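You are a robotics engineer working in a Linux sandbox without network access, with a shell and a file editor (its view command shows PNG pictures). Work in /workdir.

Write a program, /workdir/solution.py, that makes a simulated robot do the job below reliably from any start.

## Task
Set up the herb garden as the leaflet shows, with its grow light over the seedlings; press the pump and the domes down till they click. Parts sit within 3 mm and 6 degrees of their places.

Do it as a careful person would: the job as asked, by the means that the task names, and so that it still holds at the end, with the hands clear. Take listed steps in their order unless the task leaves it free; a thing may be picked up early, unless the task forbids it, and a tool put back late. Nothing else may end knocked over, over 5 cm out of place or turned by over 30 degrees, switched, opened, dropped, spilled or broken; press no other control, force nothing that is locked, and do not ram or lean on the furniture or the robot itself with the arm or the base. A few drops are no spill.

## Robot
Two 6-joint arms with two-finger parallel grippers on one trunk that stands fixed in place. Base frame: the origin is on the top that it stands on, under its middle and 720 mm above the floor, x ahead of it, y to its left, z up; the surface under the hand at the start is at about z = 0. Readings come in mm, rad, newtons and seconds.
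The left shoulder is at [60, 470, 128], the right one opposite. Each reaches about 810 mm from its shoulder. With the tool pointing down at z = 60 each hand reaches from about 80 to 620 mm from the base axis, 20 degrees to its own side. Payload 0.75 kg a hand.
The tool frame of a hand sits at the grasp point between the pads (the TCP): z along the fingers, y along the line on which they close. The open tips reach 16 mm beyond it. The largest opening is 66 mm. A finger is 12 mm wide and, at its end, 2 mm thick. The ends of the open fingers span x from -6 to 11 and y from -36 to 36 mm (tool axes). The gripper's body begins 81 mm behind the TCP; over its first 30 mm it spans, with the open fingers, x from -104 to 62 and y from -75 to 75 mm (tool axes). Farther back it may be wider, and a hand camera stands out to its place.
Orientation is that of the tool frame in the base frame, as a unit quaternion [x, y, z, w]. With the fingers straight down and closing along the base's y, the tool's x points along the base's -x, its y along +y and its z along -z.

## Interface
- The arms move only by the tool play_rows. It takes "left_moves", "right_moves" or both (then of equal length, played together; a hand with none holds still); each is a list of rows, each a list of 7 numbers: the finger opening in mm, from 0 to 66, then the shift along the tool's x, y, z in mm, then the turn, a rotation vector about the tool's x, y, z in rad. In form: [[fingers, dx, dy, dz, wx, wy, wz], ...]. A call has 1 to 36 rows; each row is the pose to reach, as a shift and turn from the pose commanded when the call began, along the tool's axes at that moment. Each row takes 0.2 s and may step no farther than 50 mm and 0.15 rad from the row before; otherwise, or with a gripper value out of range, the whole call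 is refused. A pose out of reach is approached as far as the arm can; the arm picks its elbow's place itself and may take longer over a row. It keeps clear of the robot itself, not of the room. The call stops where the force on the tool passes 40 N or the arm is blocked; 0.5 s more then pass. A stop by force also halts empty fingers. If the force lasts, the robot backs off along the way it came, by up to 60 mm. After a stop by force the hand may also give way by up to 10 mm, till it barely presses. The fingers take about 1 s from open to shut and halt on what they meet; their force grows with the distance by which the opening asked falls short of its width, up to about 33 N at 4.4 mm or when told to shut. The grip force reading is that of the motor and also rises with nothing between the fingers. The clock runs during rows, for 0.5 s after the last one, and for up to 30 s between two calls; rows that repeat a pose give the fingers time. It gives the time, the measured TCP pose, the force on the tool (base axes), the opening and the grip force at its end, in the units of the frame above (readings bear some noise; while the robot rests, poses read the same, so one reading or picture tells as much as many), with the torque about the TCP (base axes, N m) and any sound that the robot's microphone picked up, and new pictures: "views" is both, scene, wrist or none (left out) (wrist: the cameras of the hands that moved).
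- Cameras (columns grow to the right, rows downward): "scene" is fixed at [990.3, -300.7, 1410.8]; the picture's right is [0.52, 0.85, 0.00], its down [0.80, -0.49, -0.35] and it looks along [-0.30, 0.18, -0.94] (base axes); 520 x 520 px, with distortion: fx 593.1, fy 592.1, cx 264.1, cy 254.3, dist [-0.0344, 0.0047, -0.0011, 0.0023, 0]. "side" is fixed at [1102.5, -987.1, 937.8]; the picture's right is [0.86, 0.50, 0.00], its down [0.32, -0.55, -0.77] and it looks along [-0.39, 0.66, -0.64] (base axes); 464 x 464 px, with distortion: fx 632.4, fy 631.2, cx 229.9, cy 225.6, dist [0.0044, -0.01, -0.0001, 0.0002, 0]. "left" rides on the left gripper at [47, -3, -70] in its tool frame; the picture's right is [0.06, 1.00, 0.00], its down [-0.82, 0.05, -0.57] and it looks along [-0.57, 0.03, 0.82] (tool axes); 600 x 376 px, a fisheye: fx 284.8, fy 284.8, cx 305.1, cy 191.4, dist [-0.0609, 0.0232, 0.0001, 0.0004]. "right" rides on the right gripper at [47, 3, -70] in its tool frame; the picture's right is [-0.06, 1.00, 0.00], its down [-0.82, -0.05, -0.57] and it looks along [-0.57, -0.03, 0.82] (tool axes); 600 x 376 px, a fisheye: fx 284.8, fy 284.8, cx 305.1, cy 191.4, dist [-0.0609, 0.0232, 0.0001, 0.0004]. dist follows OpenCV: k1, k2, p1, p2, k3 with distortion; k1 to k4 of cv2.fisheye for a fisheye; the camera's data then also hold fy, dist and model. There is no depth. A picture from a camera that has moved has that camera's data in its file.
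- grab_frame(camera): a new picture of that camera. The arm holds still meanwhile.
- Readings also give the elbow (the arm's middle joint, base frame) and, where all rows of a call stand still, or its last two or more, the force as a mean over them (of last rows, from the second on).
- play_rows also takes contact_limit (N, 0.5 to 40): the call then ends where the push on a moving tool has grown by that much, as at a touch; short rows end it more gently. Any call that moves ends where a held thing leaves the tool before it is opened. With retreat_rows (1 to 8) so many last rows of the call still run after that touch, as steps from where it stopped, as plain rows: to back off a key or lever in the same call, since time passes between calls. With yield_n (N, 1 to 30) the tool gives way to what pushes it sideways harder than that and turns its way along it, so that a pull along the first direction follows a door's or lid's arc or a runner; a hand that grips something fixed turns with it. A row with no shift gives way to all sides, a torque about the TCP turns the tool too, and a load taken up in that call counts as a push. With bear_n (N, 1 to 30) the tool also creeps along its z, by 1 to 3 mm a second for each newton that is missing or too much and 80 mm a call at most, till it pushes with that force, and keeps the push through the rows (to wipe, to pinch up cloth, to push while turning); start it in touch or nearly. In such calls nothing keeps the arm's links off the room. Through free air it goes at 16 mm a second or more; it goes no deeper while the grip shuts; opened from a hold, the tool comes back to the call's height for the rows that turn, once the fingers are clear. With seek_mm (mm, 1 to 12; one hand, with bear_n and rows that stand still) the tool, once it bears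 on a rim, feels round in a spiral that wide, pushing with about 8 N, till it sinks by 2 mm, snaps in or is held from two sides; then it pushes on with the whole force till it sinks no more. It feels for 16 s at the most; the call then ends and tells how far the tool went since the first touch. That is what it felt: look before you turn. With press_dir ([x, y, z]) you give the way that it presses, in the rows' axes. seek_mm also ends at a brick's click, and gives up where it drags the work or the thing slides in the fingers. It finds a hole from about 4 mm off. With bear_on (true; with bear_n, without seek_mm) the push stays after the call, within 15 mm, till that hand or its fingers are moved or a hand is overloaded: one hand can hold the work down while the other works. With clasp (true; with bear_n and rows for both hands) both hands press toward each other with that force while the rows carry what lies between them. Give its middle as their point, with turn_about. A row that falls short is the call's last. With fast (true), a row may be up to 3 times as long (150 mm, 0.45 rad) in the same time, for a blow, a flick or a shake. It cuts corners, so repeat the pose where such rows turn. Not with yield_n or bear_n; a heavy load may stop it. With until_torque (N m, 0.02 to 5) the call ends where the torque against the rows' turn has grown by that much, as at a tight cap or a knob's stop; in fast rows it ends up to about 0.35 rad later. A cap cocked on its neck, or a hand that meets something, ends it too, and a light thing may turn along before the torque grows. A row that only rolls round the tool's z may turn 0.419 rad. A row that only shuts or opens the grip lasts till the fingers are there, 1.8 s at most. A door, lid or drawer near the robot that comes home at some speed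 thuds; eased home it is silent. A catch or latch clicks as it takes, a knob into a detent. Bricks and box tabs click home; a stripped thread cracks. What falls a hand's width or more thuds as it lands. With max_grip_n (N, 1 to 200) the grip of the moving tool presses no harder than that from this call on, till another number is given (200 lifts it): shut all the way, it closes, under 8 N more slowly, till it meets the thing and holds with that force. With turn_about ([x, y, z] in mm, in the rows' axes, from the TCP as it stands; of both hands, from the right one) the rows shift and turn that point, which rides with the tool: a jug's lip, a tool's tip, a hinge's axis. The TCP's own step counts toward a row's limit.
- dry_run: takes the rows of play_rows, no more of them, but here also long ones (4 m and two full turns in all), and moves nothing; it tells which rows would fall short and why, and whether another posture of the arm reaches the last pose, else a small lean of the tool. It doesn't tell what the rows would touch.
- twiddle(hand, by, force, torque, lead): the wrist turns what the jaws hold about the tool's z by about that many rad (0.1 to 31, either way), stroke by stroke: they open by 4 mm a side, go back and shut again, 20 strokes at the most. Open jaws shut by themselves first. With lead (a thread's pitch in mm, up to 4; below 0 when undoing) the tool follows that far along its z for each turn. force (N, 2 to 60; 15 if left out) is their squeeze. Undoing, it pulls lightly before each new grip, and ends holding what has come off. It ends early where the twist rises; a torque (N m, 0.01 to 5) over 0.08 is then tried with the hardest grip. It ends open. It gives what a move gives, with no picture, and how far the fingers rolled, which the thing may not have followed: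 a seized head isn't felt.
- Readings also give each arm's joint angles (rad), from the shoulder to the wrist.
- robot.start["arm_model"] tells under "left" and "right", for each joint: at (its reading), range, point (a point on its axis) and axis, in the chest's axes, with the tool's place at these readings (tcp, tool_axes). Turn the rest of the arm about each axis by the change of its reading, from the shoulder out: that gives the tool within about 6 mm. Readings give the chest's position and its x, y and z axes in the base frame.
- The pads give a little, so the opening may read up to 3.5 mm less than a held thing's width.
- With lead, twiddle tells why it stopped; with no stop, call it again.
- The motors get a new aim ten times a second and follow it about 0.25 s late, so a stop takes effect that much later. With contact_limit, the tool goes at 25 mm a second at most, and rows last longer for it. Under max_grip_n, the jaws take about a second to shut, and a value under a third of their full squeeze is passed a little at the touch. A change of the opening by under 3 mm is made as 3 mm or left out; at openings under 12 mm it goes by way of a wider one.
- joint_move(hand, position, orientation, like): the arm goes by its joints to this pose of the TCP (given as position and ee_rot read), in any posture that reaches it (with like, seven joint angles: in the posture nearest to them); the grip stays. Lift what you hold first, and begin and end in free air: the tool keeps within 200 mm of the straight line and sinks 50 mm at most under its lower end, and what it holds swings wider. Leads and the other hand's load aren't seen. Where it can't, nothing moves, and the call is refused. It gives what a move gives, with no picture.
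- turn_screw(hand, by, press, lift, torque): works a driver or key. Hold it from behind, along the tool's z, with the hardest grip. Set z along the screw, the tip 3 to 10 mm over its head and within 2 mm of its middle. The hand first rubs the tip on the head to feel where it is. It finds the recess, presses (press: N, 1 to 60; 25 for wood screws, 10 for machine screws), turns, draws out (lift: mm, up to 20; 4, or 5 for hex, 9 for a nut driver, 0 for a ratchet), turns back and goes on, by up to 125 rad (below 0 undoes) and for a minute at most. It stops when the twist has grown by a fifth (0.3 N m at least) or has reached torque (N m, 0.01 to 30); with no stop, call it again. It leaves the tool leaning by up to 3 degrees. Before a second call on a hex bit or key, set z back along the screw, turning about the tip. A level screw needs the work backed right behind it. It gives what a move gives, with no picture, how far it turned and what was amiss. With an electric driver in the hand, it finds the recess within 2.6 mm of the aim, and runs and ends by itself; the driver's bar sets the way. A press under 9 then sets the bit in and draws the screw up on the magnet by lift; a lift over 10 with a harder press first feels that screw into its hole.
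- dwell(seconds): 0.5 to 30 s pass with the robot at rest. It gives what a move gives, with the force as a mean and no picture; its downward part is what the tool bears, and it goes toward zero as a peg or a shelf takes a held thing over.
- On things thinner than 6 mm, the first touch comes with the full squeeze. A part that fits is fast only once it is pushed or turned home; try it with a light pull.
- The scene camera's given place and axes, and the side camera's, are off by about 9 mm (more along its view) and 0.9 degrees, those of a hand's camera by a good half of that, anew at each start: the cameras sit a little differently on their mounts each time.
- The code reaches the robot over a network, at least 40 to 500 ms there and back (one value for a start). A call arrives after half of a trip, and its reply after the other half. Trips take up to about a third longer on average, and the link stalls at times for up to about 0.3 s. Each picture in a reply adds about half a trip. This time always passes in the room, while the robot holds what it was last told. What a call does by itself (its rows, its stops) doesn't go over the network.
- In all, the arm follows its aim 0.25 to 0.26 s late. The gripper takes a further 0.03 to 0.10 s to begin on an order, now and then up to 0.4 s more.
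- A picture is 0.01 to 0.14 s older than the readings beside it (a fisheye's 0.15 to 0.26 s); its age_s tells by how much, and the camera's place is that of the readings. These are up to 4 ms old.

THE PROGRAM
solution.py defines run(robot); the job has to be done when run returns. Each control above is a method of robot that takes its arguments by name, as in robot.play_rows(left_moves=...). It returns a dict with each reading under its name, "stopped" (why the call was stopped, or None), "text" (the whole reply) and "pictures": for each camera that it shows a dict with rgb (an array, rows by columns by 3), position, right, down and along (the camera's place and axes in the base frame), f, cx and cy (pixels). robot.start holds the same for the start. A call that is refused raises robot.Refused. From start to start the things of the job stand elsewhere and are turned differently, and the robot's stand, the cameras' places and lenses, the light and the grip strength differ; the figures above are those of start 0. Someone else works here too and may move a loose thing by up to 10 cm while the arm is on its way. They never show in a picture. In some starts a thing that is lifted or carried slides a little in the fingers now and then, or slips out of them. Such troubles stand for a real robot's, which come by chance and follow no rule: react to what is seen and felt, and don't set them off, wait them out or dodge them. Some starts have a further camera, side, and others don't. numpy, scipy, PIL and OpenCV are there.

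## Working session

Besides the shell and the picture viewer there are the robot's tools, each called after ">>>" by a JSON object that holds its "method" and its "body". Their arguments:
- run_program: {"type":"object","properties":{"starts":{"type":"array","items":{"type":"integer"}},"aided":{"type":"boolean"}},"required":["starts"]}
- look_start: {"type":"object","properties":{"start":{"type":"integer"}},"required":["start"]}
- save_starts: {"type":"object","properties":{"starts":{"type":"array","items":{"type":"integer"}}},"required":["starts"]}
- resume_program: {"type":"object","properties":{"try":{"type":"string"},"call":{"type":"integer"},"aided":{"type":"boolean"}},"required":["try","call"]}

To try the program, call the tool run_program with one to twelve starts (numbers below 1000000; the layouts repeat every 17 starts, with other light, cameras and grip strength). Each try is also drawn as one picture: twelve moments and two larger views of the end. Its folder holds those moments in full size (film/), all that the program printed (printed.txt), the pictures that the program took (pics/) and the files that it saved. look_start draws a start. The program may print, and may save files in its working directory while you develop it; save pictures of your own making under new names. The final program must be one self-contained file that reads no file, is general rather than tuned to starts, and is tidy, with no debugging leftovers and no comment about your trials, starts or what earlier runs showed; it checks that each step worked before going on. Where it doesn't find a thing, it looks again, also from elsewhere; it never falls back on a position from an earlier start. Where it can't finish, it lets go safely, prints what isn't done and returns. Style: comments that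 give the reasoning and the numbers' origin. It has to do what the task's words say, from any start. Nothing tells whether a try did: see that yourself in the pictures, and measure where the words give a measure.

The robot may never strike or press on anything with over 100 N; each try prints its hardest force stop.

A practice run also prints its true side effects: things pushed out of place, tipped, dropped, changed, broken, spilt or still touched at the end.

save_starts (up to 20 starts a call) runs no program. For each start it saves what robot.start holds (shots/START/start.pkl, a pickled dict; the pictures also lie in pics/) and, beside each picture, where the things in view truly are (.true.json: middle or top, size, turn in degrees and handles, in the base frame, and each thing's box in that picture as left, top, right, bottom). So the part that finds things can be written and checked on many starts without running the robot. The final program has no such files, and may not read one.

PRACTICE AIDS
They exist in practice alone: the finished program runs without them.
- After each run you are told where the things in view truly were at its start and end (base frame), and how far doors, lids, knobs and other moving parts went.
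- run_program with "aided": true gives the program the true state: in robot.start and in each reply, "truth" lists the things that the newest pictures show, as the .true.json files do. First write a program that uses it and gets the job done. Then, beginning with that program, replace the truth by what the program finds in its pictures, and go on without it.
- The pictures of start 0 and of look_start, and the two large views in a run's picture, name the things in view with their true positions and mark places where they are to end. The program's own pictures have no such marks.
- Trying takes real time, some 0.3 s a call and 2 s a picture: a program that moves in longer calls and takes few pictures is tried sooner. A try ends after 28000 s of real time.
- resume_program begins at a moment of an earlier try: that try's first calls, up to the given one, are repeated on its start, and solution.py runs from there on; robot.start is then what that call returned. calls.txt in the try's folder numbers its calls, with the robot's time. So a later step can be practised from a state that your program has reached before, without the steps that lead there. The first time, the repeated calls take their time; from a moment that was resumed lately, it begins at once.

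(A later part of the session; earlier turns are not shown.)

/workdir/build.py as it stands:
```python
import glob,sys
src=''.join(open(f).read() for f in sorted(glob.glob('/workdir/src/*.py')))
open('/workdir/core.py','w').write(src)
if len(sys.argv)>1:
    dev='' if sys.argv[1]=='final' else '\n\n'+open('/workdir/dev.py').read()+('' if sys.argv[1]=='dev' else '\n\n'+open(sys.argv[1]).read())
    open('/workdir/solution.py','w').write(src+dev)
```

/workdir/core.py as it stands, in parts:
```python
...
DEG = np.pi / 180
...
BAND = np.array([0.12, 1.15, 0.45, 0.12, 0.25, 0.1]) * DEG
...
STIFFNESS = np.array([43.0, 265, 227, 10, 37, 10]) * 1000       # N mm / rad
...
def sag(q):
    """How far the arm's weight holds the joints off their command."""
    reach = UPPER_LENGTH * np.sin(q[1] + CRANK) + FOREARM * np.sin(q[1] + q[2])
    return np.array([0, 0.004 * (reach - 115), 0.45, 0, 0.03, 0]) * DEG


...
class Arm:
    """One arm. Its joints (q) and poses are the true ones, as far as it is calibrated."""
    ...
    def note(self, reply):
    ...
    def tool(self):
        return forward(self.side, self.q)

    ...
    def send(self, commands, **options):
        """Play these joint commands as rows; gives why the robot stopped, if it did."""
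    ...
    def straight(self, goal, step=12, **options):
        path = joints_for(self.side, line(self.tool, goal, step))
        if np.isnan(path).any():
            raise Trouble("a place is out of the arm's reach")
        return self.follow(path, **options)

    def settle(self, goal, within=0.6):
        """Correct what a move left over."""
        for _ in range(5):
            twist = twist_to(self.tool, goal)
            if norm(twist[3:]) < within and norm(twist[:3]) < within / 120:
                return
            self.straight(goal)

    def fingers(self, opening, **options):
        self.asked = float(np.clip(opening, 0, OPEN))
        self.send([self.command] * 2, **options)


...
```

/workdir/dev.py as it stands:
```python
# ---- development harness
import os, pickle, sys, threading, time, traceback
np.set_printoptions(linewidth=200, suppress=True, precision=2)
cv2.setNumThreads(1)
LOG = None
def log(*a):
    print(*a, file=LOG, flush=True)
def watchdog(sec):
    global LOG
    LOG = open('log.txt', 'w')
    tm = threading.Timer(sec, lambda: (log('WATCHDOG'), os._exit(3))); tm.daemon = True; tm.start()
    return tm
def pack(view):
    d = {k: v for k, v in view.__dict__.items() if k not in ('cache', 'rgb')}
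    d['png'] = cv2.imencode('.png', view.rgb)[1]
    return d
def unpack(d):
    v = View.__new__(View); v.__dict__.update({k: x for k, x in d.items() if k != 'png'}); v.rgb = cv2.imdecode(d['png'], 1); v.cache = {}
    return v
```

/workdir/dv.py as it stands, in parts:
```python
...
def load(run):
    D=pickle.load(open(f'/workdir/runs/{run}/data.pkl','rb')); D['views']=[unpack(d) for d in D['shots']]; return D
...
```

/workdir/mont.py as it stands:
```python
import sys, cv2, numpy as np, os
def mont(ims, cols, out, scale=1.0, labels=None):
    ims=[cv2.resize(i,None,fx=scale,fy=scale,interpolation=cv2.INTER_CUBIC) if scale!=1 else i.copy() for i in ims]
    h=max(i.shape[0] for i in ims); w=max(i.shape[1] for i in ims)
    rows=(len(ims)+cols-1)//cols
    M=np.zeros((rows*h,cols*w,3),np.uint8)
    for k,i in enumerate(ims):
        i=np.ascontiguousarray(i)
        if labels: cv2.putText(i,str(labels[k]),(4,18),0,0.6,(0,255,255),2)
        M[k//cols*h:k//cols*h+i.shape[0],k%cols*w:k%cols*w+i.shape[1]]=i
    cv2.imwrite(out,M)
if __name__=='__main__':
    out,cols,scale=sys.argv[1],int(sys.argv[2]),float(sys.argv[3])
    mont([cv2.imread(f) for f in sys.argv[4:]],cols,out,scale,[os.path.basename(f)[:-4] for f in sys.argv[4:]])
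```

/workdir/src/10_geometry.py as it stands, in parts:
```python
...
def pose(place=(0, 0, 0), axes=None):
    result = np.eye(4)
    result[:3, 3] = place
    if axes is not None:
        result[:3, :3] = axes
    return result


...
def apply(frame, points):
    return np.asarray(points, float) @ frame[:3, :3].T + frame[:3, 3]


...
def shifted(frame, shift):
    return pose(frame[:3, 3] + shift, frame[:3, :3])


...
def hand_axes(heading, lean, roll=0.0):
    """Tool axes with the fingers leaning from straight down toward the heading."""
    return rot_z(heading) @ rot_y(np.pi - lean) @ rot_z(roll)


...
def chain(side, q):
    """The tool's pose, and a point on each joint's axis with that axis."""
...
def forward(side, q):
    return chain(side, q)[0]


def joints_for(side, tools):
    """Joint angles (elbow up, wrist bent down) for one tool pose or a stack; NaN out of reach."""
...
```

```bash
cd /workdir; cat > /tmp/lay.py <<'E'
import json,glob
for s in range(17):
    T={}
    for cam in ('scene','side','left','right'):
        try: J=json.load(open(f'/workdir/shots/{s}/pics/000_{cam}.true.json'))
        except: continue
        for t in J['things']: T[(t['name'],tuple(t['centre']))]=t
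    out=[]
    for nm,ab in(('tank','T'),('deck','D'),('pump','Pu'),('float','F'),('net pot','po'),('basil','se'),('dome','do'),('light','L')):
        for t in T.values():
            if nm in t['name'] and 'board' not in t['name'] and 'leaflet' not in t['name']:
                c=t['centre']; out.append(f"{ab}({c[0]:.0f},{c[1]:.0f},{c[2]:.0f}"+(f" y{t['yaw']:.0f}" if ab in('T','D','L','Pu') else '')+(f" t{t['tilt']}" if t['tilt'] and ab!='L' else '')+")")
    print(s,' '.join(out))
E
python3 /tmp/lay.py
```

```text
0 T(465,-40,43 y94) D(387,-341,26 y90) Pu(576,-405,24 y178) F(570,-290,61) po(498,-330,36) po(633,-505,23 t76) po(495,-522,23 t76) se(647,292,19 t80) se(543,308,46) se(626,424,38) do(461,240,39) do(612,142,35 t9) do(465,388,39) L(456,287,17 y89)
1 T(473,49,43 y89) D(415,-285,26 y83) Pu(614,-437,22 y90 t18) F(603,-256,61) po(537,-367,36) po(526,-264,36) po(621,-114,23 t76) se(611,226,46) se(651,415,19 t80) se(550,434,46) do(470,292,39) do(425,366,39) do(470,440,39) L(464,339,17 y90)
2 T(501,-32,43 y86) D(413,-390,25 y-91 t4) Pu(523,-202,20 y-7 t21) F(614,-308,61) po(529,-376,36) po(543,-283,36) po(617,-527,23 t76) se(584,276,46) se(611,217,38) se(616,433,38) do(446,233,39) do(409,312,39) do(463,380,39) L(445,281,17 y83)
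3 T(486,102,43 y98) D(411,-224,26 y87) Pu(507,-177,24 y111) F(596,-182,61) po(605,-360,36) po(517,-304,36) po(586,-127,36) se(645,325,19 t80) se(546,429,46) se(599,393,46) do(464,362,39) do(422,437,39) do(469,510,39) L(460,409,17 y88)
4 T(476,80,43 y93) D(413,-370,20 y-83 t4) Pu(579,-287,24 y95) F(571,-187,61) po(574,-364,36) po(430,-152,36) po(508,-122,36) se(589,496,46) se(293,337,19 t80) se(611,411,46) do(477,351,39) do(419,415,39) do(449,497,39) L(462,397,17 y101)
5 T(479,87,43 y80) D(408,-237,26 y89) Pu(612,-265,24 y-30) F(592,-191,61) po(565,-432,23 t76) po(519,-239,36) po(650,-59,23 t76) se(626,282,38) se(650,419,19 t80) se(608,532,46) do(454,373,39) do(415,450,39) do(465,521,39) L(452,421,17 y86)
6 T(497,-10,43 y78) D(411,-388,26 y98) Pu(625,-378,24 y135) F(586,-313,61) po(586,-174,23 t76) po(521,-372,36) po(509,-285,36) se(608,256,46) se(652,306,19 t80) se(632,430,38) do(466,248,39) do(426,324,39) do(475,396,39) L(463,296,17 y87)
7 T(472,88,43 y99) D(320,-321,23 y40 t5) Pu(563,-251,24 y-48) F(569,-202,61) po(556,-363,36) po(497,-252,36) po(519,-132,36) se(547,338,46) se(650,408,19 t80) se(615,489,46) do(467,342,39) do(424,417,39) do(633,293,35 t10) L(462,390,17 y88)
8 T(469,93,43 y94) D(330,-286,23 y-75 t8) Pu(490,-302,24 y-57) F(573,-192,61) po(570,-429,23 t76) po(492,-216,36) po(553,-54,23 t76) se(646,249,19 t80) se(660,435,19 t80) se(652,355,19 t80) do(470,342,39) do(425,416,39) do(470,490,39) L(464,389,17 y90)
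9 T(462,-26,43 y86) D(375,-337,26 y86) Pu(550,-475,24 y-21) F(561,-299,61) po(623,-191,23 t76) po(490,-395,36) po(488,-216,36) se(564,156,38) se(654,303,19 t80) se(597,410,46) do(472,275,39) do(421,346,39) do(460,423,39) L(462,322,17 y94)
10 T(510,67,43 y95) D(340,-266,23 y4 t6) Pu(606,-277,24 y-43) F(583,-190,61) po(535,-425,23 t76) po(450,-424,23 t76) po(471,-147,36) se(612,292,46) se(653,333,19 t80) se(621,534,38) do(470,342,39) do(425,416,39) do(634,452,35 t12) L(464,389,17 y90)
11 T(500,18,43 y96) D(406,-335,26 y102) Pu(562,-186,24 y-49) F(575,-248,61) po(638,-476,23 t76) po(563,-329,36) po(492,-232,36) se(632,247,38) se(543,334,46) se(543,406,46) do(623,374,36 t13) do(418,337,39) do(463,411,39) L(457,311,17 y90)
12 T(464,-20,43 y93) D(365,-469,21 y94 t4) Pu(596,-478,24 y78) F(583,-312,61) po(372,-268,36) po(464,-263,36) po(559,-233,36) se(599,151,46) se(659,357,19 t80) se(557,368,46) do(464,235,39) do(426,312,39) do(624,252,36 t15) L(462,282,17 y85)
13 T(497,36,43 y93) D(375,-331,23 y-49 t7) Pu(577,-312,24 y117) F(602,-220,61) po(582,-458,23 t76) po(620,-149,36) po(544,-210,36) se(660,318,19 t80) se(550,362,46) se(631,216,38) do(470,292,39) do(425,366,39) do(470,440,39) L(464,339,17 y90)
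14 T(491,68,43 y92) D(323,-316,23 y163 t6) Pu(619,-209,20 y169 t12) F(567,-209,61) po(582,-369,36) po(571,-76,23 t76) po(474,-137,36) se(613,279,46) se(550,412,46) se(550,484,46) do(470,342,39) do(425,416,39) do(633,473,35 t12) L(464,389,17 y90)
15 T(494,-20,43 y101) D(350,-373,23 y170 t6) Pu(535,-366,24 y174) F(613,-288,61) po(396,-254,36) po(614,-526,23 t76) po(593,-227,36) se(545,302,46) se(624,334,38) se(626,410,38) do(466,292,39) do(410,358,39) do(442,438,39) L(452,338,17 y99)
16 T(501,31,43 y-98) D(419,-273,26 y86) Pu(617,-384,24 y75) F(605,-235,61) po(529,-202,36) po(530,-280,36) po(618,-309,36) se(620,418,38) se(649,492,19 t80) se(629,263,38) do(445,336,39) do(410,415,39) do(463,483,39) L(445,384,17 y83)
```

View /workdir/view/all0.png

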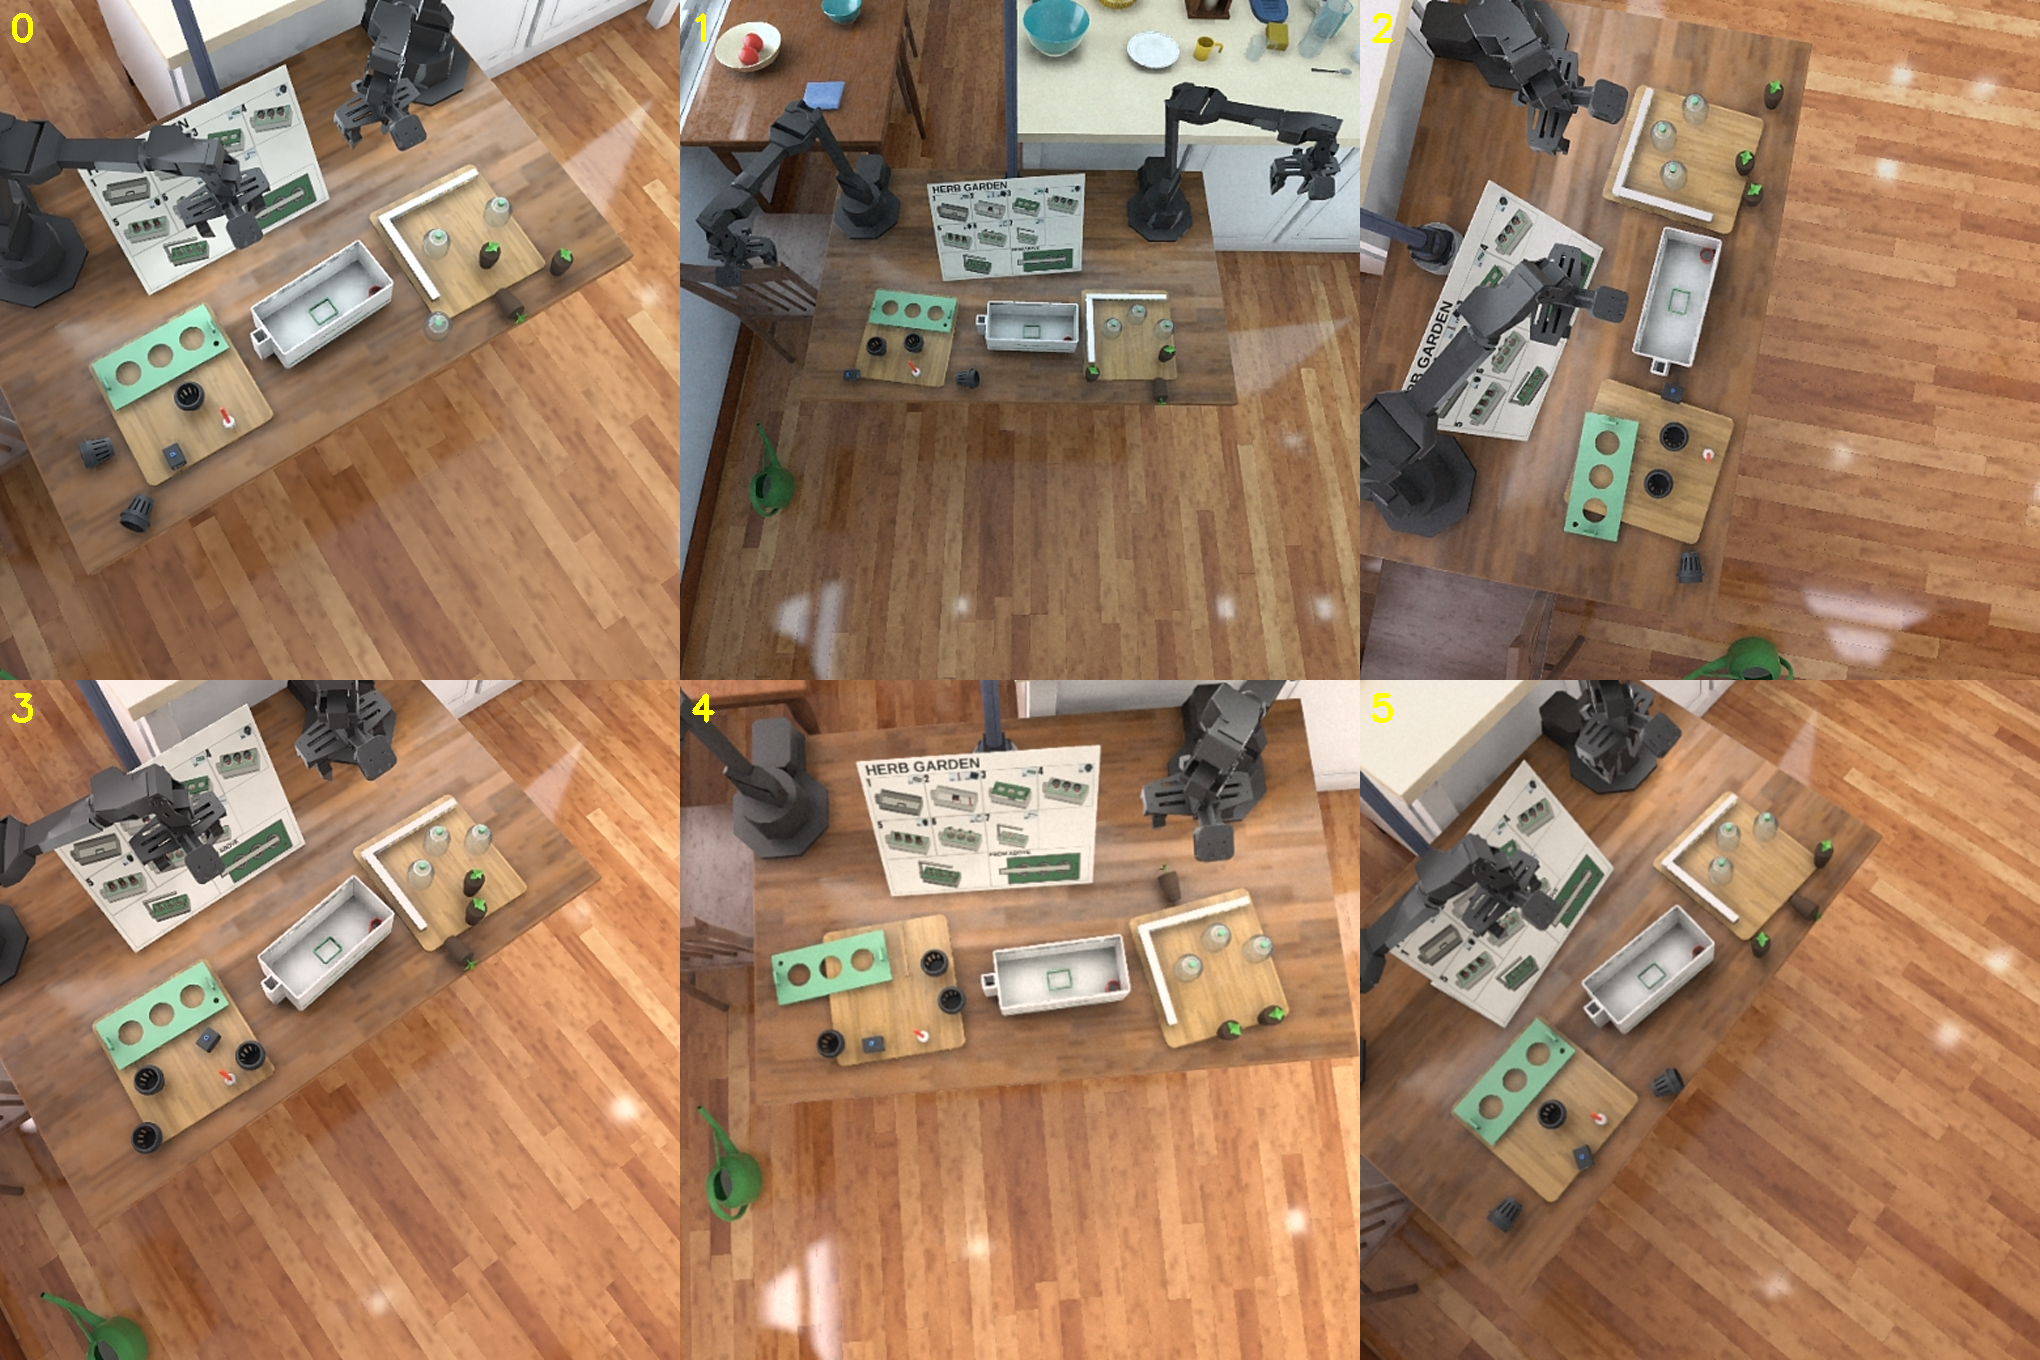

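```bash
cd /workdir; cat e2.py; ls runs/006_start0 runs/004_start7; python3 - <<'E'
import pickle
D=pickle.load(open('runs/006_start0/data.pkl','rb')) if __import__('os').path.exists('runs/006_start0/data.pkl') else None
print(type(D), len(D)); print(D[0] if isinstance(D,list) else D.keys())
E
```

```text
def run(robot):
    tm=watchdog(900); D=[]
    try:
        R=Arm(robot,'right'); rng=np.random.default_rng(0); B=np.array([0.25,1.2,0.6,0.2,0.4,0.2])*DEG
        def jm(T):
            R.note(robot.joint_move(hand='right',position=[float(v) for v in T[:3,3]],orientation=[float(v) for v in Rotation.from_matrix(T[:3,:3]).as_quat()]))
            R.command=joints_for('right',T); D.append(('jm',np.array([R.command]),R.reading,R.reply['time_s'],R.force,R.reply['right_wrist_torque'],R.reply['right_joint angles'])); return R.command.copy()
        def sd(tag,c):
            st=R.send(list(c)); D.append((tag,np.array(c),R.reading,R.reply['time_s'],R.force,R.reply['right_wrist_torque'],R.reply['right_joint angles']))
            if st: log(tag,st)
        def stair(q0):
            for a in np.r_[np.arange(.25,1.8,.25),np.arange(1.5,-1.8,-.25),np.arange(-1.5,1.8,.25),1,0]: sd('stair',[q0+B*a])
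        q0=jm(pose([500,-150,220],hand_axes(0.6,0.5,0.3))); stair(q0)
        for k in range(30):
            a=rng.choice([-1,1],6)*rng.uniform(.5,1.6,6); n=rng.choice([1,2,2,4]); sd('pulse',[q0+B*a]*n+[q0])
        for k in range(12):
            o=rng.uniform(-.5,.5,6); A=rng.choice([1,1.3,1.6]); n=8
            sd('dither',[q0+B*(o+A*(-1)**i*(1 if k%2 else 1-i/16)) for i in range(n)]+[q0+B*o])
        for k in range(12):
            a=rng.uniform(-1,1,6)*3*DEG; n=rng.choice([2,4,8]); c=R.command; sd('ramp',[c+(q0+a-c)*i/n for i in range(1,n+1)]); sd('hold',[R.command])
        for k in range(3):
            sd('side',[q0+B*2*(-1)**k]); sd('back',[q0-B*0.2*(-1)**k])
            for i in range(3): sd('wait',[R.command]*8)
        stair(jm(pose([400,-400,200],hand_axes(0.1,0.0,0))))
        stair(jm(pose([620,-100,240],hand_axes(0.6,0.9,0))))
    except Exception:
        log(traceback.format_exc())
    pickle.dump(D,open('data.pkl','wb')); tm.cancel()
runs/004_start7:
calls.txt
film
film.png
log.txt
pics
printed.txt
solution.py

runs/006_start0:
calls.txt
data.pkl
film
film.png
log.txt
pics
printed.txt
solution.py
x.pkl
<class 'list'> 195
('jm', array([[ 0.63495567,  0.30997351,  1.26089363, -0.0190909 ,  1.07105923,
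         0.33982847]]), array([ 0.63637076,  0.31480541,  1.25853588, -0.01567966,  1.08155599,
        0.3465998 ]), 1.6, array([-0.3,  0.2,  3.7]), [-0.07, 0.24, 0.0], [0.637, 0.314, 0.0, 1.26, -0.016, 1.08, 0.344])
```

```bash
cd /workdir; python3 build.py; cat > /tmp/k.py <<'E'
import sys; sys.path.insert(0,'/workdir')
from dv import *
for s in (0,2,5,9):
    D=pickle.load(open(f'runs/006_start{s}/data.pkl','rb')); A=[];B=[]
    for tag,c,q,t,F,M,_ in D:
        T,p,a=chain('right',q)
        tau=np.sum(a*(np.cross(T[:3,3]-p,F)+1000*np.array(M)),1)/1000
        A.append(q-c[-1]+0*sag(q)); B.append(tau)
    A=np.array(A);B=np.array(B); out=[]
    n=110
    for j in range(6):
        x=A[:n,j]; y=B[:n,j]; k=np.polyfit(x,y,1); r=np.corrcoef(x,y)[0,1]; out.append('k%.0f/%.0f r%.2f sd%.2f'%(k[0],k[0]/r/r,r,y.std()))
    print(s,' | '.join(out))
E
python3 /tmp/k.py; cat runs/004_start7/log.txt | tail -60 | cut -c1-220
```

```text
0 k79/407 r0.44 sd0.34 | k106/168 r0.80 sd1.92 | k265/581 r0.68 sd2.15 | k19/117 r0.40 sd0.13 | k35/2421 r0.12 sd1.13 | k3/52 r0.24 sd0.04
2 k70/278 r0.50 sd0.38 | k106/206 r0.72 sd2.03 | k180/772 r0.48 sd2.64 | k11/225 r0.22 sd0.14 | k44/1759 r0.16 sd1.42 | k4/22 r0.44 sd0.04
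5 k73/412 r0.42 sd0.41 | k84/165 r0.71 sd1.58 | k253/834 r0.55 sd2.06 | k1/1150 r0.04 sd0.13 | k31/3074 r0.10 sd1.20 | k1/57 r0.14 sd0.04
9 k71/243 r0.54 sd0.38 | k76/183 r0.64 sd1.58 | k175/770 r0.48 sd2.24 | k17/145 r0.34 sd0.13 | k3/26047 r0.01 sd1.30 | k3/39 r0.27 sd0.04
stopped in row 2 (right hand): the force on the tool changed by as much as was asked; the commanded pose now lies on the row's line, as far along as the tool got
mv[0, 0, 0] cmd [ 330. -560.  -10.] err [33.6 27.2 99.9] dq [  4.89 -12.91  -8.28   3.53  14.7   -0.16] F [-2.6, 0.6, -1.3] None 66.9
mv[0, 0, 10] cmd [ 330. -560.    0.] err [29.8 28.1 91.5] dq [  4.82 -11.2   -8.28   3.57  14.51  -0.2 ] F [-0.9, 0.3, -9.7] None 67.8
mv[0, 0, 30] cmd [ 330. -560.   30.] err [26.3 27.  90.5] dq [ 4.43 -9.69 -9.23  3.41 13.96 -0.3 ] F [-0.1, 0.5, -8.1] None 68.8
mv[0, 0, 30] cmd [ 330. -560.   60.] err [23.7 27.  91.1] dq [  4.3   -8.2  -10.44   3.26  13.68  -0.16] F [-0.2, 0.8, -8.5] None 69.8
mv[0, 0, -20] cmd [ 330. -560.   40.] err [ 28.2  25.4 105.2] dq [  4.24 -10.78 -10.84   3.31  14.7   -0.23] F [2.1, 0.5, 7.0] None 70.7
mv[0, 0, 0] cmd [ 330. -560.   40.] err [34.9 25.9 55.6] dq [ 4.61 -5.7  -5.81  3.7   4.7  -0.25] F [1.3, 0.2, 7.9] None 73.7
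time_s: 73.7
left_position: [313.3, 277.9, 278.7]
left_ee_rot: [0.0, 1.0, 0.003, -0.005]
left_ft_force: [-0.2, 0.5, 0.6]
left_mean force: [-0.21, 0.19, -0.07]
left_wrist_torque: [-0.01, 0.0, 0.03]
left_width: 66.0
left_finger_force: 0.1
left_joint angles: [0.648, -0.119, 0.0, 1.538, 0.002, 1.735, 0.648]
left_elbow: [79.0, 455.9, 433.0]
right_position: [364.9, -534.1, 95.6]
right_ee_rot: [0.148, 0.987, 0.021, 0.062]
right_ft_force: [1.3, 0.2, 7.9]
right_mean force: [1.68, -0.71, 6.22]
right_wrist_torque: [0.02, 0.37, -0.03]
right_width: 0.0
right_finger_force: 0.1
right_joint angles: [-0.241, -0.126, 0.0, 2.178, 0.063, 0.969, 0.024]
right_elbow: [81.0, -475.1, 433.0]
right joints allow a turn about the tool's z of: [2.967, -2.967]
chest position: [-0.0, -0.0, 128.1]
chest axes: [[1.0, 0.0, 0.0], [0.0, 1.0, 0.0], [0.0, 0.0, 1.0]]
stops so far: 2, the hardest at 51 N
mv[0, 0, 0] cmd [ 330. -560.   40.] err [35.7 27.1 49.7] dq [ 4.95 -5.18 -5.07  3.59  3.19  0.19] F [-0.2, 1.8, 17.1] None 78.2
mv[0, 0, 0] cmd [ 330. -560.   40.] err [38.7 26.9 49.7] dq [ 5.07 -5.25 -4.9   3.57  2.03  0.42] F [-6.2, 5.4, 31.2] None 82.8
time_s: 82.8
left_position: [313.3, 277.9, 278.6]
left_ee_rot: [0.0, 1.0, 0.004, -0.005]
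left_ft_force: [0.2, -0.4, -0.2]
left_mean force: [-0.26, 0.18, -0.02]
left_wrist_torque: [0.0, 0.0, 0.0]
left_width: 66.0
left_finger_force: 0.0
left_joint angles: [0.648, -0.119, 0.0, 1.538, 0.002, 1.735, 0.648]
left_elbow: [79.0, 455.9, 433.0]
right_position: [368.7, -533.1, 89.7]
right_ee_rot: [0.15, 0.986, 0.019, 0.073]
right_ft_force: [-6.2, 5.4, 31.2]
right_mean force: [-6.21, 5.29, 30.55]
right_wrist_torque: [-1.58, 0.57, -0.61]
right_width: 0.0
right_finger_force: 0.0
right_joint angles: [-0.232, -0.117, 0.0, 2.196, 0.061, 0.922, 0.037]
right_elbow: [84.1, -475.9, 433.0]
right joints allow a turn about the tool's z of: [2.967, -2.967]
chest position: [-0.0, -0.0, 128.1]
chest axes: [[1.0, 0.0, 0.0004], [0.0, 1.0, -0.0006], [-0.0004, 0.0006, 1.0]]
stops so far: 2, the hardest at 51 N
mv[0, 0, 0] cmd [ 330. -560.   40.] err [38.7 26.9 49.7] dq [ 5.07 -5.25 -4.9   3.57  2.03  0.42] F [-7.7, 5.6, 30.5] None 83.8
mv[0, 0, 30] cmd [ 330. -560.   70.] err [28.5 27.7 26.1] dq [ 4.68 -2.12 -3.2   3.54  0.34 -0.16] F [-0.5, 1.2, -7.5] None 84.7
mv[0, 0, 60] cmd [ 330. -560.  130.] err [22.6 25.8 25.7] dq [ 4.02 -1.97 -2.99  3.25  0.   -0.04] F [-1.0, 1.2, -8.0] None 85.7
mv[0, 0, -20] cmd [ 330. -560.  110.] err [26.9 24.4 40. ] dq [ 4.   -3.51 -4.28  3.27  0.98 -0.06] F [2.0, -0.8, 6.1] None 86.6
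jm cmd [ 330. -560.  150.] err [ 0.9  8.5 -2.2] dq [ 1.04 -0.19  0.63  0.96 -0.43 -0.24] F [-6.3, 10.2, 0.4] None 87.5
```

```bash
cd /workdir; cat > e3.py <<'E'
def run(robot):
    tm=watchdog(900); D=[]
    try:
        R=Arm(robot,'right')
        def rec(tag,st=None):
            T=R.tool; D.append((tag,R.command.copy(),R.reading.copy(),R.force.copy(),np.array(R.reply['right_wrist_torque']),R.reply.get('right_mean force')))
            log(tag,T[:3,3],'dq',(R.command+sag(R.q)-R.q)/DEG,'F',np.array(R.reply.get('right_mean force',R.force)),np.array(R.reply['right_wrist_torque']),st or '')
        def jm(T):
            R.note(robot.joint_move(hand='right',position=[float(v) for v in T[:3,3]],orientation=[float(v) for v in Rotation.from_matrix(T[:3,:3]).as_quat()]))
            R.command=joints_for('right',T)
        def ff(q,F):
            T,p,a=chain('right',q); tip=apply(T,[0,0,15]); return np.sum(a*np.cross(tip-p,F),1)/STIFFNESS
        R.fingers(0)
        for place,head,lean,roll in(((620,-100),0.6,0.6,0),((590,-130),1.3,0.55,0),((370,-110),0.8,0.0,1.0)):
            A=hand_axes(head,lean,roll); jm(pose([*place,200],A)); R.straight(pose([*place,50],A)); rec('hover')
            for k in range(4): R.settle(pose([*place,40],A),0.5) if k==0 else R.straight(pose([*place,40],A)); rec('settle')
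            for z in range(30,-31,-5):
                R.straight(pose([*place,z],A),free=False); rec('down%d'%z)
                if R.tool[2,3]-z>4: break
            q0=R.q.copy(); base=q0-sag(q0)
            for f in(5,10,15,20,25):
                d=ff(q0,-f*Z); st=R.send([base+d+BAND*np.sign(d)*[0,1,0,0,0,0]]*4); rec('ff%d'%f,st)
            c=R.command.copy()
            for j,a in((0,1.5),(0,-1.5),(3,3),(3,-3),(4,1.5),(4,-1.5),(2,.6),(2,-.6)):
                st=R.send([c+np.eye(6)[j]*a*DEG]*4); rec('j%d %+.1f'%(j,a),st)
            R.send([base]*2); rec('relax'); R.straight(pose([*place,40],A)); rec('up')
            R.straight(shifted(forward('right',q0),Z*2)); rec('near')
            for f in(10,20):
                R.note(robot.play_rows(right_moves=[[0,0,0,0,0,0,0]]*15,bear_n=f,press_dir=[float(v) for v in -A[2]])); rec('bear%d'%f,R.reply['stopped'])
            R.note(robot.play_rows(right_moves=[[0,*[float(v) for v in A[2]*25*k],0,0,0] for k in range(1,7)])); rec('off')
            jm(pose([*place,200],A))
    except Exception:
        log(traceback.format_exc())
    pickle.dump(D,open('data.pkl','wb')); tm.cancel()
E
python3 build.py e3.py
```

```text
(no output)
```

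>>> {"method": "run_program", "body": {"starts": [0], "aided": true}}

```text
start 0: the program ran to its end; ended at 4 s after 2 calls; force stops 0; side effects: none; picture: runs/007_start0/film.png
truly, at the start (base frame, mm): herb garden tank middle [465.0, -40.0, 43.0], turned 94.0 degrees; level float middle [570.0, -290.0, 61.0], turned 90.0 degrees; garden deck middle [387.0, -341.0, 26.0], turned 90.0 degrees; net pot middle [498.0, -330.0, 36.0], turned -78.0 degrees; basil seedling middle [647.0, 292.0, 19.0], turned -87.0 degrees; net pot middle [633.0, -505.0, 23.0], turned -127.0 degrees; basil seedling middle [543.0, 308.0, 46.0], turned 89.0 degrees; net pot middle [495.0, -522.0, 23.0], turned 164.0 degrees; basil seedling middle [626.0, 424.0, 38.0], turned -1.0 degrees; grow light middle [456.0, 287.0, 17.0], turned 89.0 degrees; water pump middle [576.0, -405.0, 24.0], turned 178.0 degrees; seedling dome middle [461.0, 240.0, 39.0], turned 89.0 degrees; seedling dome middle [612.0, 142.0, 35.0], turned -75.0 degrees; seedling dome middle [465.0, 388.0, 39.0], turned 89.0 degrees; herb garden leaflet middle [157.0, -96.0, 133.0], turned 91.0 degrees; seedling board middle [467.0, 287.0, 4.0], turned 89.0 degrees
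truly, at the end (base frame, mm): herb garden tank middle [465.0, -40.0, 43.0], turned 94.0 degrees; level float middle [570.0, -290.0, 61.0], turned 90.0 degrees; garden deck middle [387.0, -341.0, 26.0], turned 90.0 degrees; net pot middle [498.0, -330.0, 36.0], turned -78.0 degrees; basil seedling middle [647.0, 292.0, 19.0], turned -87.0 degrees; net pot middle [633.0, -505.0, 23.0], turned -127.0 degrees; basil seedling middle [543.0, 308.0, 46.0], turned 89.0 degrees; net pot middle [495.0, -522.0, 23.0], turned 164.0 degrees; basil seedling middle [626.0, 424.0, 38.0], turned -1.0 degrees; grow light middle [456.0, 287.0, 17.0], turned 89.0 degrees; water pump middle [576.0, -405.0, 24.0], turned 178.0 degrees; seedling dome middle [461.0, 240.0, 39.0], turned 89.0 degrees; seedling dome middle [612.0, 142.0, 35.0], turned -75.0 degrees; seedling dome middle [465.0, 388.0, 39.0], turned 89.0 degrees; seedling board middle [467.0, 287.0, 4.0], turned 89.0 degrees; herb garden leaflet middle [157.0, -96.0, 133.0], turned 91.0 degrees
  r = _umath_linalg.det(a, signature=signature)
```

```bash
cd /workdir; sed -i 's/((620,-100),0.6,0.6,0),((590,-130),1.3,0.55,0),((370,-110),0.8,0.0,1.0)/((610,-120),0.6,0.65,0),((590,-150),1.2,0.62,0),((350,-130),0.8,0.0,1.0)/; s/pose(\[\*place,200\],A)/pose([*place,160],A)/g' e3.py; python3 build.py e3.py; python3 - <<'E'
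from core import *
for place,head,lean,roll in(((610,-120),0.6,0.65,0),((590,-150),1.2,0.62,0),((350,-130),0.8,0.0,1.0)):
    for z in (160,0): print(joints_for('right',pose([*place,z],hand_axes(head,lean,roll))).round(2))
E
```

```text
[ 0.56  0.66  0.94  0.03  0.89 -0.05]
[ 0.56  0.82  1.19  0.05  0.48 -0.08]
[ 0.41  0.66  0.92  0.47  1.14 -0.9 ]
[ 0.41  0.82  1.19  0.63  0.78 -1.17]
[ 0.86  0.31  1.38 -0.    1.45  1.06]
[ 0.86  0.5   1.65 -0.    0.99  1.06]
```

>>> {"method": "run_program", "body": {"starts": [0], "aided": true}}

```text
start 0: the program ran to its end; ended at 161 s after 102 calls; force stops 4, the hardest at 46 N; side effects: none; picture: runs/008_start0/film.png
truly, at the start (base frame, mm): herb garden tank middle [465.0, -40.0, 43.0], turned 94.0 degrees; level float middle [570.0, -290.0, 61.0], turned 90.0 degrees; garden deck middle [387.0, -341.0, 26.0], turned 90.0 degrees; net pot middle [498.0, -330.0, 36.0], turned -78.0 degrees; basil seedling middle [647.0, 292.0, 19.0], turned -87.0 degrees; net pot middle [633.0, -505.0, 23.0], turned -127.0 degrees; basil seedling middle [543.0, 308.0, 46.0], turned 89.0 degrees; net pot middle [495.0, -522.0, 23.0], turned 164.0 degrees; basil seedling middle [626.0, 424.0, 38.0], turned -1.0 degrees; grow light middle [456.0, 287.0, 17.0], turned 89.0 degrees; water pump middle [576.0, -405.0, 24.0], turned 178.0 degrees; seedling dome middle [461.0, 240.0, 39.0], turned 89.0 degrees; seedling dome middle [612.0, 142.0, 35.0], turned -75.0 degrees; seedling dome middle [465.0, 388.0, 39.0], turned 89.0 degrees; herb garden leaflet middle [157.0, -96.0, 133.0], turned 91.0 degrees; seedling board middle [467.0, 287.0, 4.0], turned 89.0 degrees
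truly, at the end (base frame, mm): herb garden tank middle [463.0, -34.0, 43.0], turned 94.0 degrees; level float middle [570.0, -290.0, 61.0], turned 90.0 degrees; garden deck middle [387.0, -341.0, 26.0], turned 90.0 degrees; net pot middle [498.0, -330.0, 36.0], turned -78.0 degrees; basil seedling middle [647.0, 292.0, 19.0], turned -87.0 degrees; net pot middle [633.0, -505.0, 23.0], turned -127.0 degrees; basil seedling middle [543.0, 308.0, 46.0], turned 89.0 degrees; net pot middle [495.0, -522.0, 23.0], turned 164.0 degrees; basil seedling middle [626.0, 424.0, 38.0], turned -1.0 degrees; grow light middle [456.0, 287.0, 17.0], turned 89.0 degrees; water pump middle [576.0, -405.0, 24.0], turned 178.0 degrees; seedling dome middle [461.0, 240.0, 39.0], turned 89.0 degrees; seedling dome middle [612.0, 142.0, 35.0], turned -75.0 degrees; seedling dome middle [465.0, 388.0, 39.0], turned 89.0 degrees; herb garden leaflet middle [157.0, -96.0, 133.0], turned 91.0 degrees; deck board middle [462.0, -341.0, 8.0], turned 90.0 degrees
```

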